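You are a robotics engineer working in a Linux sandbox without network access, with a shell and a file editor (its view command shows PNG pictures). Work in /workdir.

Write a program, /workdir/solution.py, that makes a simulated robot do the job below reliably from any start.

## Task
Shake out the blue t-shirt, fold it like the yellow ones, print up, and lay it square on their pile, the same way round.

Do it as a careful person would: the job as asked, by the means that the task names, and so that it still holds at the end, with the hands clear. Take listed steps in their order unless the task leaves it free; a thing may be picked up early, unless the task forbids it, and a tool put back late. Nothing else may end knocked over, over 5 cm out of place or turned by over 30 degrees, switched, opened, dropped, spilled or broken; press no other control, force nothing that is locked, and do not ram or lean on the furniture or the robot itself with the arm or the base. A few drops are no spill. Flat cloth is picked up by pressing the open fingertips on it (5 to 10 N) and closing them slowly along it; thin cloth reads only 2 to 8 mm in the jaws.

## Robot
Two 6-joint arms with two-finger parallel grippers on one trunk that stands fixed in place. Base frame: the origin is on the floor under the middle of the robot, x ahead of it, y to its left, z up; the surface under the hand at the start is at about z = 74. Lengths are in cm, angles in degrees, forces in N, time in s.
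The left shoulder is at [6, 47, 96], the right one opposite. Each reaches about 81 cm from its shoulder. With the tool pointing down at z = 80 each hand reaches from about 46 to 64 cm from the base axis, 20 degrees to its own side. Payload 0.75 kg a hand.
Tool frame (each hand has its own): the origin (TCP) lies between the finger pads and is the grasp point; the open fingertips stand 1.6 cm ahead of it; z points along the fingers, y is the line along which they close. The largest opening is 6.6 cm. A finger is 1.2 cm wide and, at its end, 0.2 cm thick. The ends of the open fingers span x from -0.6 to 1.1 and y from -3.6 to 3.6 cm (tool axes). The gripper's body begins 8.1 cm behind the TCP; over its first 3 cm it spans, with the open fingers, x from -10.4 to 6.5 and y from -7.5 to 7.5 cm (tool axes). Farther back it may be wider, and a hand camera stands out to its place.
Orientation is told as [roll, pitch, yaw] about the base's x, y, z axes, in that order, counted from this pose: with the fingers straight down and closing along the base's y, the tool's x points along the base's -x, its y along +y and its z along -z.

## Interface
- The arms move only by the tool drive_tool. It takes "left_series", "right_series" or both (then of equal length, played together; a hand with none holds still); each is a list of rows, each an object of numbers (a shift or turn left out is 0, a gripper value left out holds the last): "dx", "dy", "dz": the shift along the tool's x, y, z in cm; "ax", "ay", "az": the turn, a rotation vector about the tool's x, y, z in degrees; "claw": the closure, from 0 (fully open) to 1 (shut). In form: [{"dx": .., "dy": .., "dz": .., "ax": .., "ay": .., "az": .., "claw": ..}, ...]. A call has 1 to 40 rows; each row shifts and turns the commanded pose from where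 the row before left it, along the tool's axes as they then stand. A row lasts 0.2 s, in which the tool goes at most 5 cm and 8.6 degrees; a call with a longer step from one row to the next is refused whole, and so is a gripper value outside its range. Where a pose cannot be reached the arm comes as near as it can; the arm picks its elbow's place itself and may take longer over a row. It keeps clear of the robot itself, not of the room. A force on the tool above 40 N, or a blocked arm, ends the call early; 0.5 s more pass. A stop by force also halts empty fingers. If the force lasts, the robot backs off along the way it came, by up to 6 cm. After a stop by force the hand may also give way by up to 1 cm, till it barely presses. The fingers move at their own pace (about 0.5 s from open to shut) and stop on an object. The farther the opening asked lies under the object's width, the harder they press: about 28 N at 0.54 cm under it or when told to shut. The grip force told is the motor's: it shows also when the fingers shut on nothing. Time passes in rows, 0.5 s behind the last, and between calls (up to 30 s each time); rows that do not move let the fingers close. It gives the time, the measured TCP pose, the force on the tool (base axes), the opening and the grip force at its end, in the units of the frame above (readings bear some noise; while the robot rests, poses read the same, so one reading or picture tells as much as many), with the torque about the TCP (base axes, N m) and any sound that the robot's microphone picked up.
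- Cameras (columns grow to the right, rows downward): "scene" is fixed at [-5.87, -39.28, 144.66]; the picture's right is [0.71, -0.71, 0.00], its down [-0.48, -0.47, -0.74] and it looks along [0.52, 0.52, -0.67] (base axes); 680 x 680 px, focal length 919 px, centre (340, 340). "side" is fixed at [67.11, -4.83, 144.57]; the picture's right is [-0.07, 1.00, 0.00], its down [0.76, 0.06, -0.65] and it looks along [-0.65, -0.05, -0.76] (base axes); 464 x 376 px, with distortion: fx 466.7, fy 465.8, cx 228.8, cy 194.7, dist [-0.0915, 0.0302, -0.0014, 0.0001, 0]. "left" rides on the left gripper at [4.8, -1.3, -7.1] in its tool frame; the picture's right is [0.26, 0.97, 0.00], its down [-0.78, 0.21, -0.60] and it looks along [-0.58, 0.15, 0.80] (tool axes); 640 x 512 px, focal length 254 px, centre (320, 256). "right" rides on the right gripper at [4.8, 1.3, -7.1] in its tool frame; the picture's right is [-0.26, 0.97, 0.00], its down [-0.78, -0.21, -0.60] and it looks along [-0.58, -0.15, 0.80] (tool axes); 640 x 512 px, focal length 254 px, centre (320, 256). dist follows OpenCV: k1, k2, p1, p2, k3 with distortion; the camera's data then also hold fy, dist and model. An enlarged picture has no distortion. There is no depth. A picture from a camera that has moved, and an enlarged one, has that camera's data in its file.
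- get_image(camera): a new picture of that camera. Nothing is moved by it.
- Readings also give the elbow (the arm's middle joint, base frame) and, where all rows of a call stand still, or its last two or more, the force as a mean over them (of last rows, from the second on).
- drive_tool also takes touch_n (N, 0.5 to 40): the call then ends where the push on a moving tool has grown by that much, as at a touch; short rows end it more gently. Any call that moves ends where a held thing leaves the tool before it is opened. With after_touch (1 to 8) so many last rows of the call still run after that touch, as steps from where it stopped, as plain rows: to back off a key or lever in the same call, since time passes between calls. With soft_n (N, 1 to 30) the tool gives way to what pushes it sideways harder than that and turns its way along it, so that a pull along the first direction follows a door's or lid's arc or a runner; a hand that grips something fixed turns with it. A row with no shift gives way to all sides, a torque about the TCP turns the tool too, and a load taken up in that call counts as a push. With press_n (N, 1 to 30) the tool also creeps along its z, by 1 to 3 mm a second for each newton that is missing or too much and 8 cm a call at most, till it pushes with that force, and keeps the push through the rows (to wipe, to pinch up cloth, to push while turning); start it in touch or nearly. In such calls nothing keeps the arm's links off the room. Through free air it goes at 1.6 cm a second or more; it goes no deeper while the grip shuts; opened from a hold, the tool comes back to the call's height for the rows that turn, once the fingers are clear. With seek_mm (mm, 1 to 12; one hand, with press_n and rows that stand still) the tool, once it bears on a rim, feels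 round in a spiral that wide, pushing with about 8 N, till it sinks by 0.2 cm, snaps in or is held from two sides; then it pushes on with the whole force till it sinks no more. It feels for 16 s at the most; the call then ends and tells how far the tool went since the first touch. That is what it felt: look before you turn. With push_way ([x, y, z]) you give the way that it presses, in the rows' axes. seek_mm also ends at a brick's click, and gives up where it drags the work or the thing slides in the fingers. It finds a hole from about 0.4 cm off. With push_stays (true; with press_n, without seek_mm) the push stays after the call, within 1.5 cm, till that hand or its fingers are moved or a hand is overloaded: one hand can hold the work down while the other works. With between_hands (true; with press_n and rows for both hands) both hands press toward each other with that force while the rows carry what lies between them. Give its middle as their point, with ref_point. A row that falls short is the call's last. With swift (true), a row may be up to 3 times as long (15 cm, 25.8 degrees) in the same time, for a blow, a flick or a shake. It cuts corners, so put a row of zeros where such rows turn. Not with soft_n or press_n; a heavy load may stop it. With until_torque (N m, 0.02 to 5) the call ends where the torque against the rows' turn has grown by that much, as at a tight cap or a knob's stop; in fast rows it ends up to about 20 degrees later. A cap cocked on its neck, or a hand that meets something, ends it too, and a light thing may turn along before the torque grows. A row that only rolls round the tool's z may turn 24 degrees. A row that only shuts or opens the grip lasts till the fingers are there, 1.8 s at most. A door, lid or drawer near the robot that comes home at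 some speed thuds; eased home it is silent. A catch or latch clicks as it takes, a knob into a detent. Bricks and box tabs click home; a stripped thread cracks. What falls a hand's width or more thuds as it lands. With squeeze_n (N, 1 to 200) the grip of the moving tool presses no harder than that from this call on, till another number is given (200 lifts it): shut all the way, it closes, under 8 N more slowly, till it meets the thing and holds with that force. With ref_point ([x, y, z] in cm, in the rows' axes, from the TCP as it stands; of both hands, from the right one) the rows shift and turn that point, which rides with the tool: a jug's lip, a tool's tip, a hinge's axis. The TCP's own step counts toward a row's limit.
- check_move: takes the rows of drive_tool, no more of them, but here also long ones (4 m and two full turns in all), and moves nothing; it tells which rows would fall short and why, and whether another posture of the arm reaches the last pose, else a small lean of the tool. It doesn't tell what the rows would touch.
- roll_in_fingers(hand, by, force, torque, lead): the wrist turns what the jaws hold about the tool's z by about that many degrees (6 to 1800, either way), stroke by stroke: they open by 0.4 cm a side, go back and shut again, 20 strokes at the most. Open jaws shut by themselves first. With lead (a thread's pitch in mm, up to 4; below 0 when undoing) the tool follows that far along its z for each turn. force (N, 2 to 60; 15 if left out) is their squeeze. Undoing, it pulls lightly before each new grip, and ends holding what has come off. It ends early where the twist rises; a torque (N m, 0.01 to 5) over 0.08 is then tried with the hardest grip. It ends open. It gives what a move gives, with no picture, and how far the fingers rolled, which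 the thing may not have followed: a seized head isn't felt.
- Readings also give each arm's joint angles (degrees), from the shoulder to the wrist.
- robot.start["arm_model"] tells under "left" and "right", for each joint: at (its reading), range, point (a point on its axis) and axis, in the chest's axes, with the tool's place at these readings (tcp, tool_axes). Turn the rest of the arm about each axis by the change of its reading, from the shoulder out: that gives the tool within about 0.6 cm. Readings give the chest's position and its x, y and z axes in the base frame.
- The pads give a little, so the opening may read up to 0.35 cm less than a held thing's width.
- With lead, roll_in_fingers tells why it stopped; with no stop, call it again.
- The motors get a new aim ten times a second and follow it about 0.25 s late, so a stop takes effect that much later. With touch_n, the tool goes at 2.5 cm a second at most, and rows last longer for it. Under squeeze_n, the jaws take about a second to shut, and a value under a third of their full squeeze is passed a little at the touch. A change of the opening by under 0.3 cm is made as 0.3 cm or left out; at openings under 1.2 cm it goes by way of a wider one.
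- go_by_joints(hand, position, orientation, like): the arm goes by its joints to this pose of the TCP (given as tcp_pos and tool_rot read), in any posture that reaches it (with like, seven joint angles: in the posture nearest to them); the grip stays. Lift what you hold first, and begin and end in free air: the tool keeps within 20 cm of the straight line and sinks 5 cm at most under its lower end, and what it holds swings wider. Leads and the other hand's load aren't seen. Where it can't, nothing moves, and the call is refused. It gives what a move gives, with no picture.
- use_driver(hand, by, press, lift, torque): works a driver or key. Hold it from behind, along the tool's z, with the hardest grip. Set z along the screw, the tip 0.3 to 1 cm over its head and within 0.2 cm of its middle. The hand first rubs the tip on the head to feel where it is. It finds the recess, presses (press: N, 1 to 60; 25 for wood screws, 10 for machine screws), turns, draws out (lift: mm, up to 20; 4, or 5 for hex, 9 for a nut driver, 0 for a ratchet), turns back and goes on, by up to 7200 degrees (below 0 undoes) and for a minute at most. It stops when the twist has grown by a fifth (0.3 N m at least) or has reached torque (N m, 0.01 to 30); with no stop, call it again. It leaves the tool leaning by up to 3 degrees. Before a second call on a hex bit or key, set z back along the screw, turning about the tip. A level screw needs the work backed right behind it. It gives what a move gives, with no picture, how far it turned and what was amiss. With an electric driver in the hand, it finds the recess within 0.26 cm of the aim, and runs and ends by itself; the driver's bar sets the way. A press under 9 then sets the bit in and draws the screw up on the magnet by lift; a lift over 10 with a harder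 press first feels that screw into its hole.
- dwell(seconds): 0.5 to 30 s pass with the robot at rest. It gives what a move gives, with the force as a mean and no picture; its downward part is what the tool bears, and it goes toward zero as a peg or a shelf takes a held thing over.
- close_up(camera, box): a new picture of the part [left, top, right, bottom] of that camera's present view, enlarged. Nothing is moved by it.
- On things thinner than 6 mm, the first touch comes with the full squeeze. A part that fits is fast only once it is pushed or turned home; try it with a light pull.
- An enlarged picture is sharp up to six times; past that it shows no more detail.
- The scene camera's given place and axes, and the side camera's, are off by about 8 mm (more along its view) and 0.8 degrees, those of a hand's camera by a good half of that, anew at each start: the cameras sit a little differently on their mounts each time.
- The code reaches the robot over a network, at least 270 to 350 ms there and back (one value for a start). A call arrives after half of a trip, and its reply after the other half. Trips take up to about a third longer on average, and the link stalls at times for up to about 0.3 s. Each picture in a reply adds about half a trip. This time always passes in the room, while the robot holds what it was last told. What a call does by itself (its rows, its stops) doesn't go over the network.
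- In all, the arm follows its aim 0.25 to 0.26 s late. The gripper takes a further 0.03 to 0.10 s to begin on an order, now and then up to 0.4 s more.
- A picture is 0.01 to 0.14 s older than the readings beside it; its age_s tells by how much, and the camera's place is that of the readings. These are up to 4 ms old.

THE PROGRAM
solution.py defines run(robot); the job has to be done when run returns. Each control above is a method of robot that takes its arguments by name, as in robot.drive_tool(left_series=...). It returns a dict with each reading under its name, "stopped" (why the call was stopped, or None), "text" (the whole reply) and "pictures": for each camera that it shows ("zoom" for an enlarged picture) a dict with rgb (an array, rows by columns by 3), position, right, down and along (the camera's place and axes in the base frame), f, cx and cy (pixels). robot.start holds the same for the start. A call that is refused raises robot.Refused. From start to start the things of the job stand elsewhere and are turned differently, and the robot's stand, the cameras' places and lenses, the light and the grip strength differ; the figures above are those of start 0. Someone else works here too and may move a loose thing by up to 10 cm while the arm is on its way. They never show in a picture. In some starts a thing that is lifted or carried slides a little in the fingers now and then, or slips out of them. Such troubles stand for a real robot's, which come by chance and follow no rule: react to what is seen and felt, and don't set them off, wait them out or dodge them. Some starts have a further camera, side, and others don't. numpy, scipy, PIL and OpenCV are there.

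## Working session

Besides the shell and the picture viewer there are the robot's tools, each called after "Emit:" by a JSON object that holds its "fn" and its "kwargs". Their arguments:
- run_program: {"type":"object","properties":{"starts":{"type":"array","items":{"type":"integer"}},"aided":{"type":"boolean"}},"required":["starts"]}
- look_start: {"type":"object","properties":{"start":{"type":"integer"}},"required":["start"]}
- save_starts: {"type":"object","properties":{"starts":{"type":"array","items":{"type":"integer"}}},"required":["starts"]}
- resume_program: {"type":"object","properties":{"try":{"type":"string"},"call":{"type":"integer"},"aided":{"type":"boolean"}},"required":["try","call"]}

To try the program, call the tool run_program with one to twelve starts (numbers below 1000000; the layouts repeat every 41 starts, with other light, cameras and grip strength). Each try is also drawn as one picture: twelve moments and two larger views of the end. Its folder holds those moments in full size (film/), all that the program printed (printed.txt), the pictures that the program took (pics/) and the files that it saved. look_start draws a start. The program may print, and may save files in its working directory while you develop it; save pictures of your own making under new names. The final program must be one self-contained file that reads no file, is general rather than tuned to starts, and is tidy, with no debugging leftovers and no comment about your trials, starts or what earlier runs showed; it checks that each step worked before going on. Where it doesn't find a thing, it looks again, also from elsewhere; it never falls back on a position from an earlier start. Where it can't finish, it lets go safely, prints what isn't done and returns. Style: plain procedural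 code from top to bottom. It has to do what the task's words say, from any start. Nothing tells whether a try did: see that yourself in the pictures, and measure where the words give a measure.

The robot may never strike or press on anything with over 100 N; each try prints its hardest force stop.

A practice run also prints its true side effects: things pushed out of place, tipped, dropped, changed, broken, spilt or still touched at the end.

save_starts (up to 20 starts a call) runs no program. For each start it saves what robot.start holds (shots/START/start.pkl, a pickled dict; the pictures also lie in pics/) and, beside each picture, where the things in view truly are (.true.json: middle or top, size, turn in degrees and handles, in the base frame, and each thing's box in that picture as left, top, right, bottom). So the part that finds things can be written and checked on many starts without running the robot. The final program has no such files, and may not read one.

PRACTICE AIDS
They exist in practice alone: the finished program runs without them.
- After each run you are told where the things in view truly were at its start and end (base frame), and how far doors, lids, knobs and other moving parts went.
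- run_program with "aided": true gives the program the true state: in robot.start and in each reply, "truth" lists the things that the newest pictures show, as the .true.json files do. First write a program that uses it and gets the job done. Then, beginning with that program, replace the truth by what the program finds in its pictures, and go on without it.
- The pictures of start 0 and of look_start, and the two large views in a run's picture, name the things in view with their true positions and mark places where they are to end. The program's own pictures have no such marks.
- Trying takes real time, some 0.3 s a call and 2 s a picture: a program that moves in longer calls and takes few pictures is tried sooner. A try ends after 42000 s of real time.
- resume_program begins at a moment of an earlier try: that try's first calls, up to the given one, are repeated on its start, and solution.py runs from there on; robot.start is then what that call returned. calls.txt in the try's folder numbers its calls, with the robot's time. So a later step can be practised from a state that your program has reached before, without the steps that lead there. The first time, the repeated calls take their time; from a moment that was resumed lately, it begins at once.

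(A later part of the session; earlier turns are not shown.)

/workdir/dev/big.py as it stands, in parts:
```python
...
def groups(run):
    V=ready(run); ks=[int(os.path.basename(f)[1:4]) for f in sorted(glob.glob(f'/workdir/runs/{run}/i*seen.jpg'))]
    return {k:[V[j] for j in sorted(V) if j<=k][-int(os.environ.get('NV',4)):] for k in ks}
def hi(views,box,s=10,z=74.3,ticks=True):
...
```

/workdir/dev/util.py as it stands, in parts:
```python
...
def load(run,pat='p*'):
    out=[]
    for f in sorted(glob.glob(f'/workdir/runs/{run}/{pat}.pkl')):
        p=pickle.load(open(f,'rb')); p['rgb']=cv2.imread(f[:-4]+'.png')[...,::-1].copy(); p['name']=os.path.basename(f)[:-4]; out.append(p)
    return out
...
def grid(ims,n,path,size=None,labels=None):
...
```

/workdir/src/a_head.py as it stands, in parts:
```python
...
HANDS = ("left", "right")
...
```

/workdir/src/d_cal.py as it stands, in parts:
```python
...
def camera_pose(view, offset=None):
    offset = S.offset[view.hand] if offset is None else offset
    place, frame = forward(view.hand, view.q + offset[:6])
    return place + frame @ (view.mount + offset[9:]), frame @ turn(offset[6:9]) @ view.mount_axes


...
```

View /workdir/v/a.jpg

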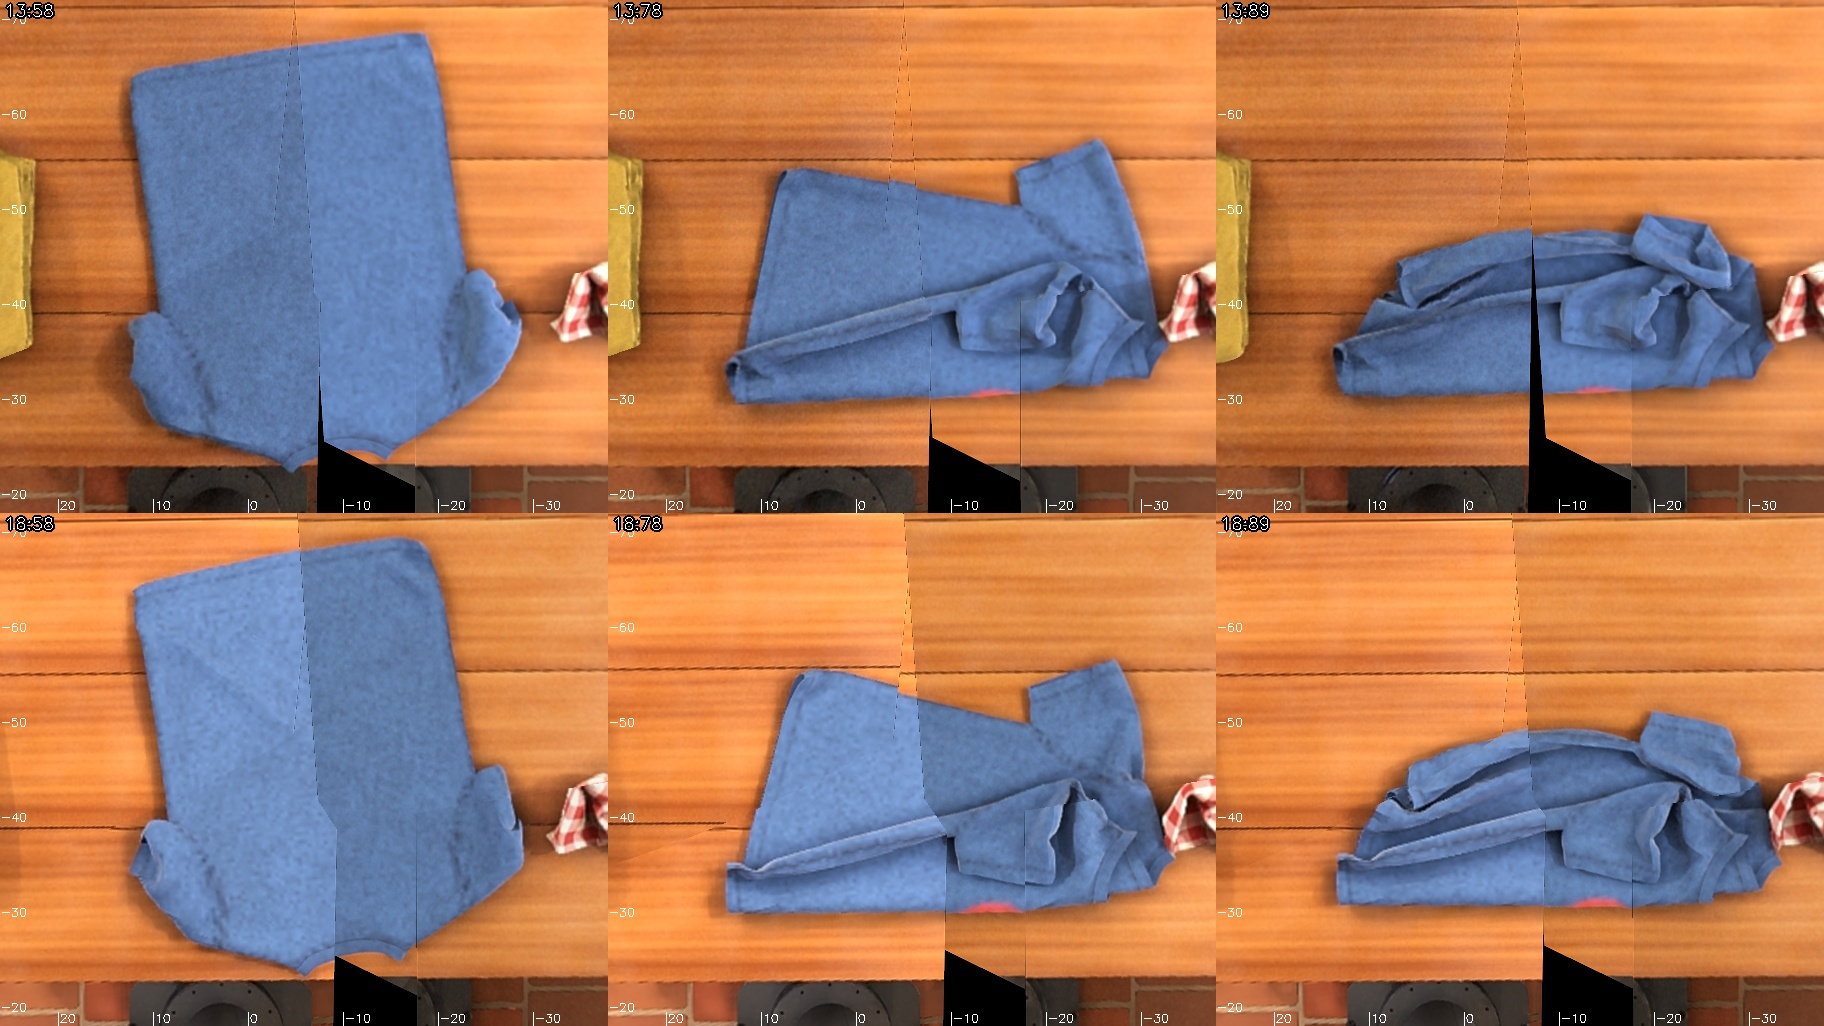

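View /workdir/v/b.jpg

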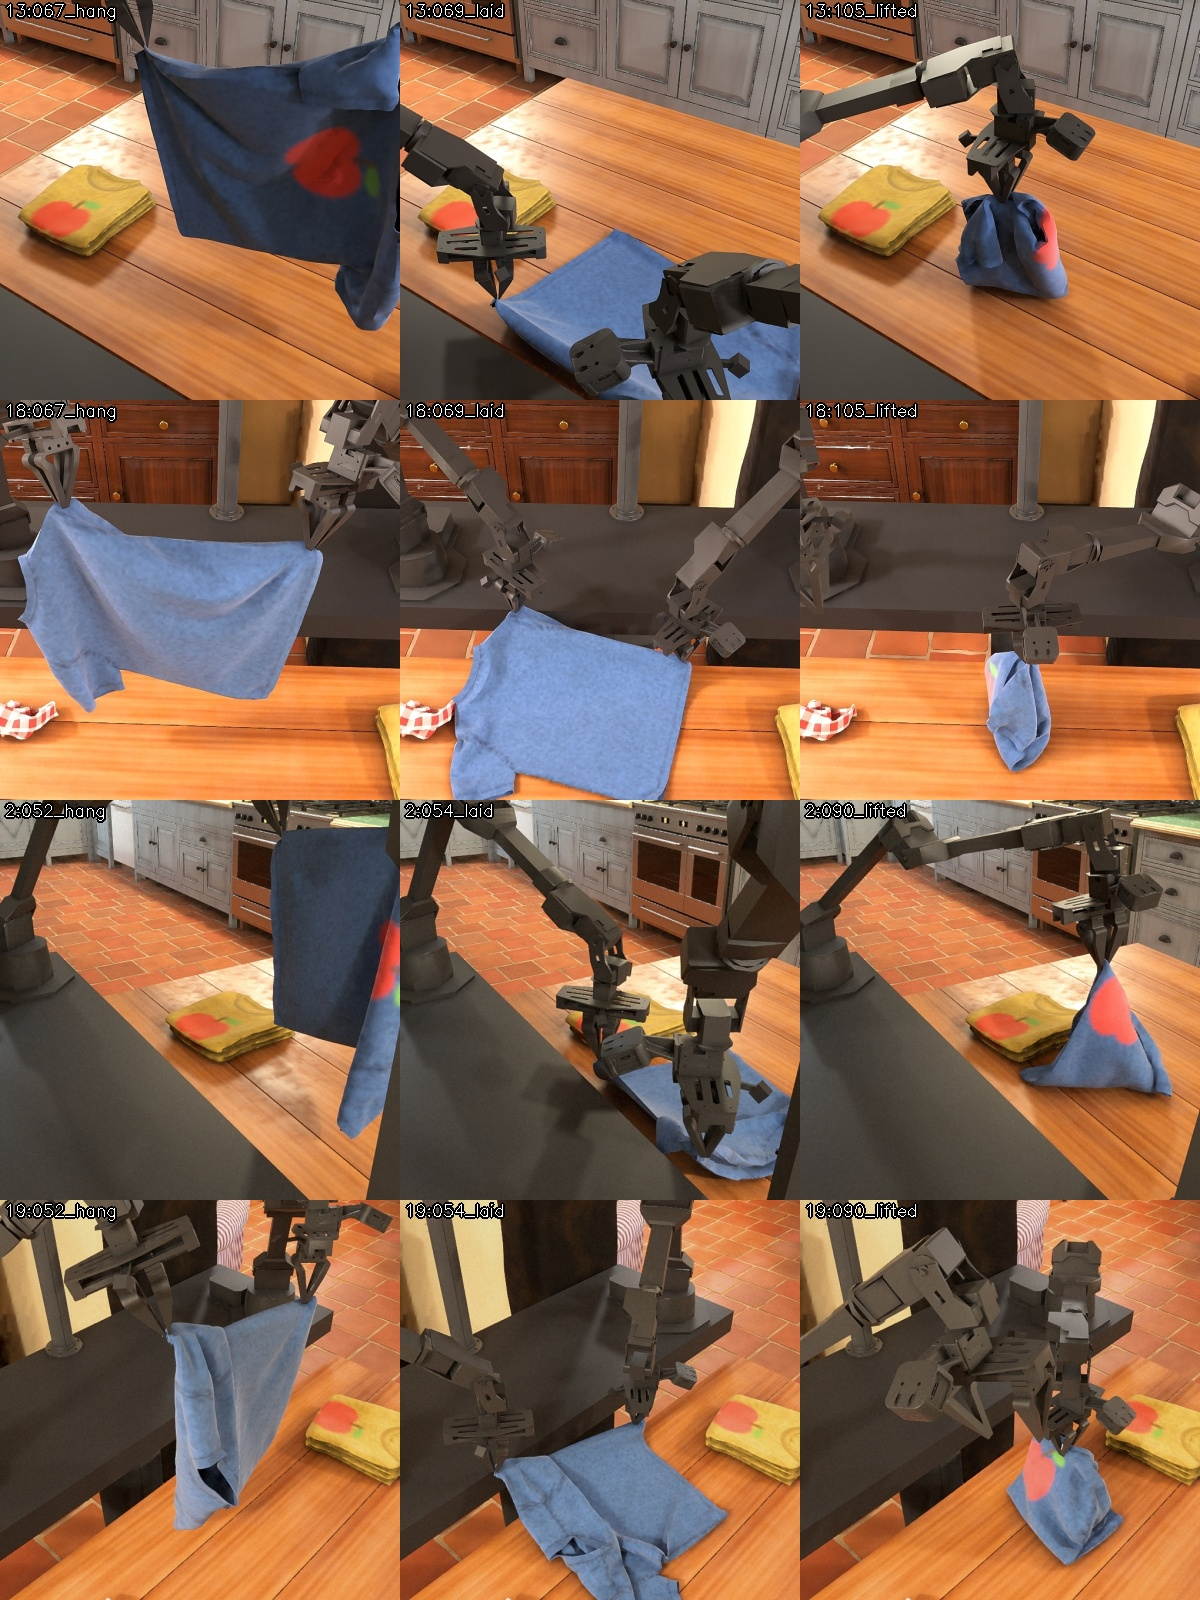

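```bash
cd /workdir/dev; cat > t11.py <<'E'
from big import *
ims=[]
for s in (22,17):
    G=groups(f'006_start{s}'); vs=G[list(G)[0]]
    for v in vs: ims.append(hi([v],(10,80,-55,45),3.2)); print(s,v.hand,round(v.f),camera_pose(v)[0],camera_pose(v)[1][:,2])
    ims.append(vs[0].rgb[::2,::2]); ims.append(vs[1].rgb[::2,::2])
grid(ims,6,'/workdir/v/a.jpg')
import json
print(sorted(round(pickle.load(open(f'/workdir/shots/{s}/start.pkl','rb'))['pictures'][h]['f']) for s in range(0,40,2) for h in HANDS))
E
python3 t11.py
```

```text
22 left 254 [ 31.49   5.85 126.14] [ 0.07  0.53 -0.85]
22 right 254 [ 33.7  -24.99 125.57] [-0.02 -0.6  -0.8 ]
22 left 254 [ 50.37  14.71 122.62] [ 0.3   0.44 -0.85]
22 right 254 [ 49.98 -22.57 125.17] [ 0.26 -0.46 -0.85]
17 left 254 [ 32.45   6.58 126.64] [-0.    0.52 -0.85]
17 right 254 [ 33.68 -24.32 126.52] [-0.03 -0.58 -0.81]
17 left 254 [ 50.98  15.7  123.09] [ 0.22  0.43 -0.88]
17 right 254 [ 49.53 -21.88 127.05] [ 0.27 -0.44 -0.86]
[254, 254, 254, 254, 254, 254, 254, 254, 254, 254, 254, 254, 254, 254, 254, 254, 254, 254, 254, 254, 254, 254, 254, 254, 254, 254, 254, 254, 254, 254, 254, 254, 254, 254, 254, 254, 254, 254, 254, 254]
```

View /workdir/v/a.jpg

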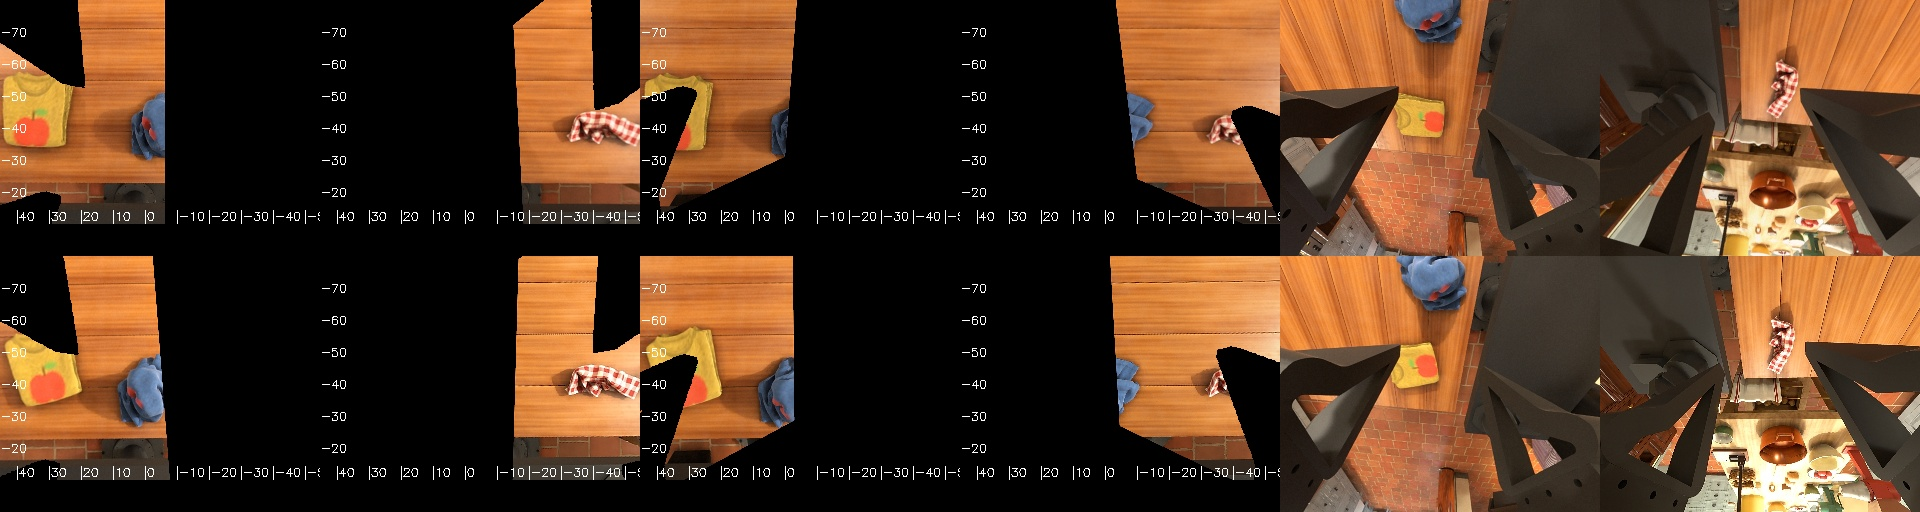

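```bash
cd /workdir; ls; wc -l src/* dev/*; cat src/a_head.py src/b_arm.py src/c_move.py
```

```text
__pycache__
dev
pics
runs
shots
solution.py
src
start0
v
   72 src/a_head.py
   82 src/b_arm.py
  127 src/c_move.py
   92 src/d_cal.py
  211 src/e_see.py
   95 src/f_grip.py
  232 src/g_job.py
   64 dev/ba.py
   61 dev/ba2.py
  103 dev/base.py
   25 dev/big.py
    3 dev/build.sh
   27 dev/e2.py
   59 dev/e3.py
   36 dev/e4.py
   23 dev/lib.py
   73 dev/mock.py
   17 dev/ov.py
    9 dev/sheet.py
   13 dev/t1.py
    5 dev/t10.py
    9 dev/t11.py
    3 dev/t2.py
   17 dev/t3.py
   10 dev/t4.py
    6 dev/t5.py
   21 dev/t6.py
   11 dev/t7.py
   11 dev/t8.py
   32 dev/t9.py
   51 dev/tracer.py
   27 dev/util.py
 1627 total
"""Shake out the blue t-shirt, fold it like the yellow ones and lay it on their pile."""
from types import SimpleNamespace

import cv2
import numpy as np
from scipy import ndimage
from scipy.spatial import cKDTree
from scipy.spatial.transform import Rotation

HANDS = ("left", "right")
SIDE = {"left": 1, "right": -1}
TABLE = 74.0
UP = np.array([0.0, 0.0, 1.0])
TOOL_DOWN = np.diag([-1.0, 1.0, -1.0])
TIP = 1.6
JAW = 6.6
HELD = 0.08

S = SimpleNamespace()


class GiveUp(Exception):
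    """The job cannot be carried on."""


class Mishap(Exception):
    """A step went wrong; the job goes on from what is seen."""


# ---------------------------------------------------------------- geometry

def norm(v):
    return float(np.linalg.norm(v))


def unit(v):
    return np.asarray(v, float) / max(norm(v), 1e-9)


def heading(degrees):
    return np.array([np.cos(np.radians(degrees)), np.sin(np.radians(degrees))])


def bearing(v):
    return float(np.degrees(np.arctan2(v[1], v[0])))


def wrap(degrees, period=360.0):
    return (degrees + period / 2) % period - period / 2


def left_of(v):
    return np.array([-v[1], v[0]])


def above(xy, height):
    return np.array([xy[0], xy[1], TABLE + height])


def turn(vector):
    return Rotation.from_rotvec(vector, degrees=True).as_matrix()


def turn_between(a, b):
    """Rotation vector, in a's axes, that turns frame a into frame b."""
    return Rotation.from_matrix(a.T @ b).as_rotvec(degrees=True)


def tool_axes(roll_pitch_yaw):
    return Rotation.from_euler("xyz", roll_pitch_yaw, degrees=True).as_matrix() @ TOOL_DOWN


# ---------------------------------------------------------------- arms

JOINTS = [0, 1, 3, 4, 5, 6]
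ELBOW_SET = np.array([0, -11.3, 11.3, 0, 0, 0])
LIMITS = np.array([[-165, 165], [-98, 67], [19, 170], [-165, 165], [10, 121], [-166, 166]])


def read_arms(start):
    """Shoulder places and link lengths, from the arm model."""
    S.shoulder, S.links = {}, {}
    for hand in HANDS:
        model = start["arm_model"][hand]
        chain = np.array([model["point"][1], model["point"][3], model["point"][5], model["tcp"]])
        S.shoulder[hand] = chain[0] + start["chest position"]
        S.links[hand] = np.linalg.norm(np.diff(chain, axis=0), axis=1)


def joint_axes(hand, q):
    """Each joint's axis and a point on it, then the TCP and the tool's axes."""
    sign = -SIDE[hand]
    axes = np.array([[0, 0, sign], [0, 1, 0], [0, 1, 0], [0, 0, sign], [0, 1, 0], [0, 0, sign]], float)
    upper, fore, tool = S.links[hand]
    place, frame, ways, points = S.shoulder[hand], np.eye(3), [], []
    for axis, angle, length in zip(axes, q - ELBOW_SET, (0, upper, fore, 0, 0, tool)):
        ways.append(frame @ axis)
        points.append(place)
        frame = frame @ turn(axis * angle)
        place = place + length * frame[:, 2]
    return np.array(ways), np.array(points), place, frame


def forward(hand, q):
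    return joint_axes(hand, q)[2:]


def inverse(hand, place, frame):
    """Joint angles for a tool pose, elbow up; a wrist out of reach gives a straight arm."""
    upper, fore, tool = S.links[hand]
    wrist = place - tool * frame[:, 2] - S.shoulder[hand]
    swing = np.arctan2(wrist[1], wrist[0])
    bend = np.arccos(np.clip((wrist @ wrist - upper ** 2 - fore ** 2) / (2 * upper * fore), -1, 1))
    rise = (np.arctan2(wrist[2], np.hypot(wrist[0], wrist[1]))
            + np.arctan2(fore * np.sin(bend), upper + fore * np.cos(bend)))
    hinge = np.array([-np.sin(swing), np.cos(swing), 0])
    along = np.cos(rise - bend) * np.array([np.cos(swing), np.sin(swing), 0]) + np.sin(rise - bend) * UP
    pitch_axis = unit(np.cross(along, frame[:, 2]))
    twist = np.arctan2(np.cross(hinge, pitch_axis) @ along, hinge @ pitch_axis)
    pitch = np.arccos(np.clip(along @ frame[:, 2], -1, 1))
    roll = np.arctan2(np.cross(pitch_axis, frame[:, 1]) @ frame[:, 2], pitch_axis @ frame[:, 1])
    sign = -SIDE[hand]
    return np.degrees([sign * swing, np.pi / 2 - rise, bend, sign * twist, pitch, sign * roll]) + ELBOW_SET


def motor_angles(hand, place, frame):
    return inverse(hand, place, frame) - S.offset[hand][:6]


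def reaches(hand, place, frame):
    q = motor_angles(hand, place, frame)
    return bool(np.all(q > LIMITS[:, 0]) and np.all(q < LIMITS[:, 1]))


def leaning(hand, place, frame, least=0.0):
    """The frame, leaned away from the shoulder by as little as it takes to reach the place."""
    axis = unit(np.cross(place - S.shoulder[hand], UP))
    for lean in np.arange(least, 100.0, 1.5):
        leaned = turn(axis * lean) @ frame
        if reaches(hand, place, leaned):
            return leaned
    return None


def read_joints(hand, reading=None):
    """Joint angles that give exactly the pose that was read."""
    reading = reading or S.reading
    return inverse(hand, np.array(reading[hand + "_tcp_pos"]), tool_axes(reading[hand + "_tool_rot"]))


def true_pose(hand):
    return forward(hand, read_joints(hand) + S.offset[hand][:6])


# ---------------------------------------------------------------- moving

def pose(place=None, frame=None, gap=None):
    """What a hand is to reach: TCP, tool axes and opening. What is left out stays."""
    return place, frame, gap


def rows_for(legs):
    """Cut legs into steps of one row each. A leg holds a pose for one or both hands, and may
    give the least number of rows ("rows") and the longest step ("step")."""
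    now, steps = dict(S.goal), []
    for leg in legs:
        ends = {hand: tuple(old if new is None else new for old, new in zip(now[hand], leg.get(hand, pose())))
                for hand in HANDS}
        step, count = leg.get("step", 4.6), leg.get("rows", 1)
        turns = {hand: turn_between(now[hand][1], ends[hand][1]) for hand in HANDS}
        joints = {hand: [inverse(hand, *end[hand][:2]) for end in (now, ends)] for hand in HANDS}
        rolls = {hand: abs(joints[hand][1][5] - joints[hand][0][5]) for hand in HANDS}
        for hand in HANDS:
            angle = max(norm(turns[hand]), 0.8 * rolls[hand] * (rolls[hand] > 100))
            count = max(count, int(np.ceil(max(norm(ends[hand][0] - now[hand][0]) / step, angle / (1.7 * max(step, 4.6))))))
        for share in np.arange(1, count + 1) / count:
            steps.append({})
            for hand in HANDS:
                place = now[hand][0] + share * (ends[hand][0] - now[hand][0])
                frame = now[hand][1] @ turn(share * turns[hand])
                if max(norm(turns[hand]), rolls[hand]) > 100:
                    first, last = joints[hand]
                    frame = forward(hand, first + share * (last - first))[1]
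                if not reaches(hand, place, frame):
                    frame = leaning(hand, place, frame)
                    if frame is None:
                        raise Mishap("the %s hand cannot reach %s" % (hand, place.round()))
                steps[-1][hand] = (place, frame, now[hand][2] + share * (ends[hand][2] - now[hand][2]))
        now = dict(steps[-1])
    return steps


def motor_rows(steps, limit):
    """The rows that drive_tool takes, each with the goal and the command that it leads to."""
    aim, rows = dict(S.aim), []
    for step in steps:
        ends = {hand: forward(hand, motor_angles(hand, *step[hand][:2])) for hand in HANDS}
        ends = {hand: (ends[hand][0] + S.nudge[hand], ends[hand][1]) for hand in HANDS}
        parts = int(np.ceil(max(max(norm(ends[hand][0] - aim[hand][0]) / 4.98,
                                    norm(turn_between(aim[hand][1], ends[hand][1])) / 8.58, 1e-6)
                                for hand in HANDS) / limit))
        for left in range(parts, 0, -1):
            row = {}
            for hand in HANDS:
                place, frame = aim[hand]
                shift, twist = (ends[hand][0] - place) / left, turn_between(frame, ends[hand][1]) / left
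                values = [*(frame.T @ shift), *twist, np.clip(1 - step[hand][2] / JAW, 0, 1)]
                row[hand] = dict(zip(("dx", "dy", "dz", "ax", "ay", "az", "claw"), map(float, values)))
                aim[hand] = (place + shift, frame @ turn(twist))
            rows.append((row, step, dict(aim)))
    return rows


def move(*legs, **options):
    """Play the legs. Raises Mishap if they are cut short or a hand loses the cloth."""
    hands = [hand for hand in HANDS if any(hand in leg for leg in legs)]
    rows = motor_rows(rows_for(legs), 3 if options.get("swift") else 1)
    for begin in range(0, len(rows), 40):
        chunk = rows[begin:begin + 40]
        series = {hand + "_series": [row[hand] for row, _, _ in chunk] for hand in hands}
        S.reading = S.robot.drive_tool(**series, **options)
        for hand in hands:
            S.goal[hand], S.aim[hand] = chunk[-1][1][hand], chunk[-1][2][hand]
        trace("move", len(chunk), reading=True)
        astray = any(norm(true_pose(hand)[0] - S.goal[hand][0]) > 6.0 for hand in hands)
        if S.reading["stopped"] or "out of reach" in S.reading["text"] or astray:
            for hand in hands:
                S.goal[hand] = (*true_pose(hand), 0.0 if hand in S.holding else width(hand))
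                S.aim[hand] = forward(hand, read_joints(hand))
                S.nudge[hand], S.adrift[hand] = np.zeros(3), True
            raise Mishap(S.reading["stopped"] or "an arm fell short")
        if any(width(hand) < HELD for hand in S.holding):
            raise Mishap("the cloth slipped out")


def anchor(hand):
    """Go to the present goal by joints, so that the command is known exactly again."""
    place, frame, gap = S.goal[hand]
    S.goal[hand] = (place, leaning(hand, place, frame), gap)
    S.aim[hand] = forward(hand, motor_angles(hand, *S.goal[hand][:2]))
    angles = Rotation.from_matrix(S.aim[hand][1] @ TOOL_DOWN).as_euler("xyz", degrees=True)
    S.reading = S.robot.go_by_joints(hand=hand, position=S.aim[hand][0].tolist(), orientation=angles.tolist(),
                                     like=list(S.reading[hand + "_joint angles"]))
    S.nudge[hand], S.adrift[hand] = np.zeros(3), False
    trace("anchor", hand, reading=True)


def trim(hands):
    """Add to the command what the soft joints have left the hands short of, sideways."""
    for hand in hands:
        short = (S.goal[hand][0] - true_pose(hand)[0]) * [1, 1, 0]
        S.nudge[hand] = np.clip(S.nudge[hand] + 0.8 * short, -1.2, 1.2)


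def width(hand):
    return S.reading[hand + "_grip_width"]


def snap(hand):
    view = as_view(hand, S.robot.get_image(camera=hand)["pictures"][hand], S.reading)
    trace("snap", hand, view=view)
    return view


def wake(robot):
    S.robot, S.reading = robot, robot.start
    read_arms(robot.start)
    S.offset = {hand: np.zeros(len(OFFSET_SPREAD)) for hand in HANDS}
    S.goal = {hand: (*true_pose(hand), JAW) for hand in HANDS}
    S.aim = {hand: S.goal[hand][:2] for hand in HANDS}
    S.nudge = {hand: np.zeros(3) for hand in HANDS}
    S.adrift = {hand: True for hand in HANDS}
    S.holding, S.pile = {}, None


def upright(hand, place, yaw):
    """An open hand at this place, as nearly upright as it can be; yaw is told for the left hand."""
    place = np.array(place, float)
    return pose(place, leaning(hand, place, tool_axes([0, 0, yaw * SIDE[hand]])), JAW)
```

```bash
cd /workdir; cat src/f_grip.py src/g_job.py
```

```text
# ---------------------------------------------------------------- gripping

BODY = np.array([[x, y * side, z] for side in (-1, 1) for x, y, z in
                 [(3.5, 7.5, -8.1), (-3.5, 7.5, -8.1), (6.5, 3.0, -6.0), (-10.4, 3.0, -8.1), (0.0, 6.5, -4.0),
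                  (0.0, 3.5, -4.0), (-7.0, 3.0, -8.1)]])
STAND_FRONT, STAND_TOP = 18.0, 84.0


def hand_clear(place, frame, gap=JAW):
    """Whether the gripper keeps off the table, the pile and the robot's own stand."""
    fingers = [[x, side * (gap / 2 + out), z] for side in (-1, 1) for x in (-0.6, 1.1)
               for out, z in ((0.3, TIP), (1.2, -1.5))]
    points = place + np.vstack([BODY, fingers]) @ frame.T
    floor = np.where(np.arange(len(points)) < len(BODY), TABLE + 1.5, 0.0)
    floor = np.where(value_at(S.pile.zone, points[:, :2]) > 0.5, TABLE + S.pile.height + 0.5, floor)
    return bool(np.all(points[:, 2] > np.where(points[:, 0] < STAND_FRONT + 1.0, STAND_TOP + 1.5, floor)))


def plan_grip(hand, edge, out, swing=0.0, to=(), slack=30, gap=3.5, inset=(1.7, 0.9), height=0.0, dip=0.0):
    """A grip on the cloth's edge that closes about along `out` with both fingertips level and
    leans as little as it takes; or None. The hand is to turn by `swing` on its way `to` places."""
    def strain(yaw):
        outward = [bearing(np.subtract(place, S.shoulder[hand][:2])) for place in (edge, *to)]
        roll = wrap(yaw - outward[0])
        return max([abs(roll)] + [abs(roll + swing + outward[0] - later) for later in outward[1:]])

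    choices = [(abs(lean) + 0.6 * abs(off) + 0.05 * strain(bearing(out) + off + flip), lean, off, flip)
               for off in range(-slack, slack + 1, 10) for flip in (-90, 90) for lean in range(-39, 40, 3)
               if strain(bearing(out) + off + flip) < 158]
    for cost, lean, off, flip in sorted(choices):
        way, yaw = heading(bearing(out) + off), bearing(out) + off + flip
        frame = turn(np.r_[left_of(way), 0] * dip) @ tool_axes([0, lean, yaw])
        spot = edge - inset[0] * out - inset[1] * way
        tcps = [above(spot + way * share * gap, height + rise) - TIP * frame[:, 2]
                for share, rise in ((0.5, 0.0), (0.0, 0.0), (0.5, 6.0))]
        if all(hand_clear(tcp, frame, gap) and reaches(hand, tcp, frame) for tcp in tcps):
            return SimpleNamespace(spot=spot, way=way, yaw=yaw, frame=frame, gap=gap, height=height, cost=cost)
    return None


def tips_at(hand, place, frame, gap=None):
    """The pose that has the middle between the fingertips at this place, leaning if it must."""
    for _ in range(2):
        if not reaches(hand, place - TIP * frame[:, 2], frame):
            frame = leaning(hand, place - TIP * frame[:, 2], frame)
            if frame is None:
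                raise Mishap("the %s hand cannot reach %s" % (hand, place.round()))
    return pose(place - TIP * frame[:, 2], frame, gap)


def tips(hand):
    place, frame, _ = S.goal[hand]
    return place + TIP * frame[:, 2]


def holding_at(places, swing=0.0, **more):
    """A leg that takes the held spots to these places, the hands turned by `swing` since the grip."""
    leg = {hand: tips_at(hand, np.array(place, float), tool_axes([0, 0, S.holding[hand].yaw + swing]))
           for hand, place in places.items()}
    return {**leg, **more}


def pinch(grips, press=0.5):
    """Take the cloth's edge: the inner finger presses on its spot while the outer one closes along the table."""
    if None in grips.values():
        raise Mishap("no grip within reach")

    def leg(height, share=1.0, **more):
        poses = {hand: tips_at(hand, above(g.spot + g.way * g.gap * share / 2, g.height + height), g.frame, g.gap * share)
                 for hand, g in grips.items()}
        return {**poses, **more}

    move({hand: pose(np.r_[S.goal[hand][0][:2], 106.0]) for hand in grips}, leg(16.0), leg(3.5))
    trim(grips)
    move(leg(0.7), leg(-press), leg(-press))
    move(leg(-press, 0.0, rows=4), leg(-press + 0.2, 0.0))
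    S.holding = {hand: grip for hand, grip in grips.items() if width(hand) > HELD}
    if len(S.holding) < len(grips):
        raise Mishap("the pinch missed")


def let_go(ways=None, gap=3.0):
    """Open the hands that are shut, draw them off the cloth and lift them clear."""
    hands, S.holding = [hand for hand in HANDS if S.goal[hand][2] < JAW], {}
    if not hands:
        return
    ways = {hand: np.r_[(ways or {}).get(hand, np.zeros(2)), 0] for hand in hands}
    places = {hand: S.goal[hand][0] for hand in hands}
    move({hand: pose(places[hand] + 0.4 * UP + 0.4 * ways[hand], None, gap) for hand in hands} | {"rows": 2},
         {hand: pose(places[hand] + 1.5 * UP + 1.5 * ways[hand]) for hand in hands} | {"rows": 2},
         {hand: pose(places[hand] + 5 * UP + 2.5 * ways[hand]) for hand in hands},
         {hand: pose(np.r_[places[hand][:2], max(places[hand][2] + 5, 96.0)], None, JAW) for hand in hands})
    S.nudge = {hand: np.zeros(3) for hand in HANDS}


# ---------------------------------------------------------------- the job

SURVEY = [(33, 25, 117, -20), (40, 35, 118, -90), (45, 22, 110, -150), (50, 22, 108, -70), (50, 18, 95, 0),
          (36, 19, 106, 25)]
LOOKS = [{"left": (32, 10, 119), "right": (33, -30, 120)}, {"left": (53, 18, 116), "right": (52, -26, 119)}]
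LANES = {"left": [(22, 8), (62, 14)], "right": [(20, -22), (62, -30)]}
SLEEVE_OUT, SLEEVE_UP, SHIRT_LENGTH = 24.5, 33.5, 45.5
FOLD_LINE = 29.5


def survey():
    """Calibrate on views from all sides, and find the pile and whatever else is in the way."""
    for hand in HANDS:
        anchor(hand)
    views = []
    for x, y, z, yaw in SURVEY:
        move({hand: upright(hand, (x, y * SIDE[hand], z), yaw) for hand in HANDS})
        views += [snap(hand) for hand in HANDS]
    overhead = look_down()
    if not calibrate(views + overhead):
        raise GiveUp("the cameras do not agree")
    S.goal = {hand: (*forward(hand, inverse(hand, *S.aim[hand]) + S.offset[hand][:6]), JAW) for hand in HANDS}
    S.pile = find_pile(views + overhead)
    if S.pile is None:
        raise GiveUp("no pile of yellow shirts is to be seen")
    S.pile.zone = grown(S.pile.mask, 2.0)
    clutter = find_clutter(views + overhead)
    S.lane = [GRID[clutter][:, 1].max() if clutter.any() else -50.0, GRID[S.pile.mask][:, 1].min() - 1.0]
    trace("pile", S.pile.middle, bearing(S.pile.up), S.pile.height, S.pile.length, S.pile.width, "lane", S.lane)
    return overhead


def look_down():
    views = []
    for places in LOOKS:
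        move({hand: upright(hand, places[hand], 75) for hand in HANDS})
        views += [snap(hand) for hand in HANDS]
    return views


def see_shirt(views=None, height=0.3):
    views = views or look_down()
    shirt = find_shirt(views, height)
    if shirt is None:
        raise Mishap("the blue shirt is not to be seen")
    trace("seen", area(shirt.mask), area(shirt.ink), shirt=shirt, views=views)
    return shirt


def pull():
    """The force with which the cloth draws the hands together, friction included."""
    across = unit(tips("left") - tips("right"))
    return float(np.subtract(S.reading["right_ft_force"], S.reading["left_ft_force"]) @ across)


def stretch(leg_for, spans):
    """Part the hands step by step till the cloth is taut. Returns the span that holds it so."""
    for span in spans:
        move(leg_for(span))
        trace("span", span, norm(true_pose("left")[0] - true_pose("right")[0]), pull())
        if pull() > 22.0:
            return span - 1.5
    return span


def shake(leg_for):
    move(*[leg_for(drop) | {"step": 14} for drop in (10, 0, 10, 0)], leg_for(0) | {"rows": 2}, swift=True)


def widest_grips(shirt, skip=0):
    """Grips for both hands on two sharp corners that lie far apart."""
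    corners = find_corners(shirt)
    pairs = sorted(((a, b) for a in corners for b in corners if a.place[1] > b.place[1]),
                   key=lambda p: 12 * (p[0].share + p[1].share) - norm(p[0].place - p[1].place))
    for first, second in pairs[skip:]:
        swing = wrap(90 - bearing(first.place - second.place))
        grips = {hand: plan_grip(hand, c.place, c.out, swing, LANES[hand]) for hand, c in zip(HANDS, (first, second))}
        if None not in grips.values():
            return grips
    raise Mishap("no two corners within reach")


def hang_and_lay(grips, spans, length, away=False):
    """Lift the shirt by two spots, pull it taut, shake it and lay it down along the robot's x."""
    pinch(grips)
    swing = wrap(90 - bearing(grips["left"].spot - grips["right"].spot))
    room = min(spans[-1], S.lane[1] - S.lane[0] - 7)
    middle = min(max(-6.0, S.lane[0] + room / 2 + 3), S.lane[1] - room / 2 - 4)

    def both(x, height, span, y=middle, **more):
        return holding_at({hand: (x, y + SIDE[hand] * span / 2, TABLE + height) for hand in HANDS}, swing, **more)

    top = length + 4.0
    move({hand: pose(S.goal[hand][0] + 9 * UP) for hand in HANDS}, both(42, top - 8, spans[0] - 3))
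    span = stretch(lambda span: both(42, top, span), spans)
    shake(lambda drop: both(42, top + 2 - drop, span))
    if away:
        def slanted(x, y, height, **more):
            return holding_at({hand: above([x, y] + SIDE[hand] * span / 2 * heading(100), height) for hand in HANDS}, swing + 10, **more)
        move(slanted(22, -11, top - 1), slanted(64, -3.8, 3.0, step=3.5), slanted(65.5, -3.5, 1.5))
    else:
        move(both(60, top - 1, span), both(38, 7.0, span, step=4.0), both(30, 2.5, min(span, room), step=3.0))
    let_go({hand: np.array([0, 0.4 * SIDE[hand]]) for hand in HANDS})


def hem_grips(hem):
    corners = sorted(hem.corners, key=lambda c: -c.place[1])
    return {hand: plan_grip(hand, c.place, c.out, 0, LANES[hand], 40) for hand, c in zip(HANDS, corners)}


def turn_and_fold(shirt, hem, spans, shaken=True):
    """Lift the shirt by the hem's corner and the sleeve of its left side, lay it across the table
    and fold that side in."""
    corner = max(hem.corners, key=lambda c: c.place[1])
    side = unit(corner.place - hem.middle)
    sleeve = corner_toward(shirt, side + 0.75 * hem.up)
    swing = wrap(90 - bearing(-hem.up))
    grips = {"left": plan_grip("left", corner.place, corner.out, swing, LANES["left"], 40),
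             "right": plan_grip("right", sleeve.place, sleeve.out, swing, LANES["right"], 40)}
    trace("side", corner.place, sleeve.place, sleeve.out, swing, [g and (g.yaw, g.cost) for g in grips.values()])
    pinch(grips)
    hem_y = min(S.lane[1] - 1.0, max(10.0, S.lane[0] + SHIRT_LENGTH + 3), 13.0)
    hem_out, beyond = BODY_WIDTH / 2 - 1.8, SLEEVE_OUT - BODY_WIDTH / 2
    flap = hem_out - S.pile.width / 2 - 0.3

    def both(x, height, tilt, span, **more):
        """The hem's corner here; the sleeve farther out, the way the cloth runs: tilt from upright."""
        place = np.array([x, hem_y - 1.8, TABLE + height])
        offset = [beyond * np.sin(np.radians(tilt)), -np.sqrt(span ** 2 - beyond ** 2), beyond * np.cos(np.radians(tilt))]
        return holding_at({"left": place, "right": place + offset}, swing, **more)

    top = BODY_WIDTH + beyond + 0.5
    move({hand: pose(S.goal[hand][0] + 12 * UP) for hand in HANDS},
         holding_at({"left": (46, hem_y, TABLE + 27), "right": (30, hem_y - 18, TABLE + 32)}, swing / 2),
         both(40, top, 0, spans[0] - 2))
    span = stretch(lambda span: both(40, top, 0, span), spans)
    if shaken:
        shake(lambda drop: both(40, top + 2 - drop, 0, span))
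    film("hang")
    end = FOLD_LINE - flap + 1.8
    move(both(min(62.0, 58 + hem_y / 2), top - 2, 0, span), both(44, 19, -25, span, step=4.0),
         both(end + 5, 8, -50, span, step=3.5), both(end, 7.0, -50, span, step=2.0, rows=3))
    film("laid")
    move(both(FOLD_LINE, flap + 1.0, 0, span, step=3.0), both(FOLD_LINE + 0.7 * flap, 0.7 * flap + 1.0, 45, span, step=3.0),
         both(FOLD_LINE + flap + 0.4, 1.6, 88, span, step=2.5))
    let_go({hand: heading(0) for hand in HANDS})


def fold_far_side(shirt):
    """Fold the far side in, to the pile's width."""
    near = straight_edge(shirt, heading(180))
    across, up = -near.out, left_of(near.out)
    corner = corner_toward(shirt, across - 1.2 * up)
    sleeve = corner_toward(shirt, across + 0.45 * up)
    grips = {"left": plan_grip("left", corner.place, corner.out, 0, LANES["left"], 40),
             "right": plan_grip("right", sleeve.place, sleeve.out, 0, LANES["right"], 50)}
    trace("far", near.middle, bearing(near.out), near.length, corner.place, sleeve.place, [g and (g.yaw, g.cost) for g in grips.values()])
    pinch(grips)
    flaps = {hand: (grip.spot - near.middle) @ across - S.pile.width - 0.3 for hand, grip in grips.items()}

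    def arc(angle, **more):
        return holding_at({hand: above(grip.spot + across * flaps[hand] * (np.cos(np.radians(angle)) - 1),
                                       1.6 + 0.7 * flaps[hand] * np.sin(np.radians(angle)))
                           for hand, grip in grips.items()}, **more)

    move(*[arc(angle, step=3.0) for angle in range(30, 181, 30)], arc(180))
    let_go({hand: -across for hand in HANDS})


def strip_axes(shirt):
    near, far = straight_edge(shirt, heading(180)), straight_edge(shirt, heading(0))
    across = unit(far.out - near.out)
    return (near.middle + far.middle) / 2, across, (far.middle - near.middle) @ across


def end_point(shirt, middle, way):
    """Where the middle line leaves the cloth, going this way."""
    line = middle + np.arange(0, 40, 0.1)[:, None] * way
    return line[np.flatnonzero(value_at(shirt.mask, line) > 0.5)[-1]]


def fold_in_half(shirt):
    """Fold the collar's end over onto the hem."""
    middle, across, breadth = strip_axes(shirt)
    up = -left_of(across)
    neck, hem = end_point(shirt, middle, up), end_point(shirt, middle, -up)
    trace("half", breadth, neck, hem, norm(neck - hem))
    grip = plan_grip("right", neck, up, 0, [hem], 10, V.half_gap, (0, V.half_gap - 1.1))
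    pinch({"right": grip})
    reach = (norm(grip.spot - hem) - norm(grip.spot - neck)) / 2

    def arc(angle, **more):
        place = grip.spot + up * reach * (np.cos(np.radians(angle)) - 1)
        return holding_at({"right": above(place, 2.0 + V.half_rise * reach * np.sin(np.radians(angle)))}, **more)

    move(*[arc(angle, step=3.5) for angle in range(20, 181, 20)], arc(180))
    let_go({"right": -up})


def lay_on_pile(shirt):
    """Carry the folded shirt to the pile and lay it down from the far edge of its grip."""
    middle, across, breadth = strip_axes(shirt)
    up = left_of(across)
    neck, fold = end_point(shirt, middle, up), end_point(shirt, middle, -up)
    middle = (neck + fold) / 2 + 0.4 * up
    trace("package", breadth, neck, fold, norm(neck - fold))
    swing = wrap(bearing(S.pile.up) - bearing(up))
    for out in ((up, -across, across) if V.take == "collar" else (-across, across, up)):
        edge = end_point(shirt, middle, out)
        grip = plan_grip("left", edge, out, swing, [S.pile.middle], 10, V.take_gap, (0, V.take_gap - 1.4), 0.0, V.take_dip)
        if grip:
            break
    trace("take", out, grip and (grip.yaw, grip.cost))
    pinch({"left": grip}, 0.5)
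    length = 2 * norm(edge - middle) - norm(edge - grip.spot)
    turned = turn(UP * swing)[:2, :2]
    target, way = S.pile.middle + turned @ (grip.spot - middle), turned @ out

    def held(place, height, turned_by, **more):
        return holding_at({"left": above(place, height)}, turned_by, **more)

    top = S.pile.height
    move(held(grip.spot - 2 * out, 8, 0, step=3.0), held(grip.spot - 0.4 * length * out, length - 1, 0, step=3.0),
         held(grip.spot - 0.4 * length * out, length + top + 3, 0, step=3.0))
    film("lifted")
    move(held(target - (length + 1) * way, length + top + 2, swing, step=3.0))
    move(held(target - 0.55 * length * way, top + 0.6 * length, swing, step=2.0), held(target - 4 * way, top + 5, swing, step=2.0))
    trim(["left"])
    move(held(target, top + 1.5, swing, step=1.5), held(target, top + 1.5, swing))
    let_go({"left": way})
```

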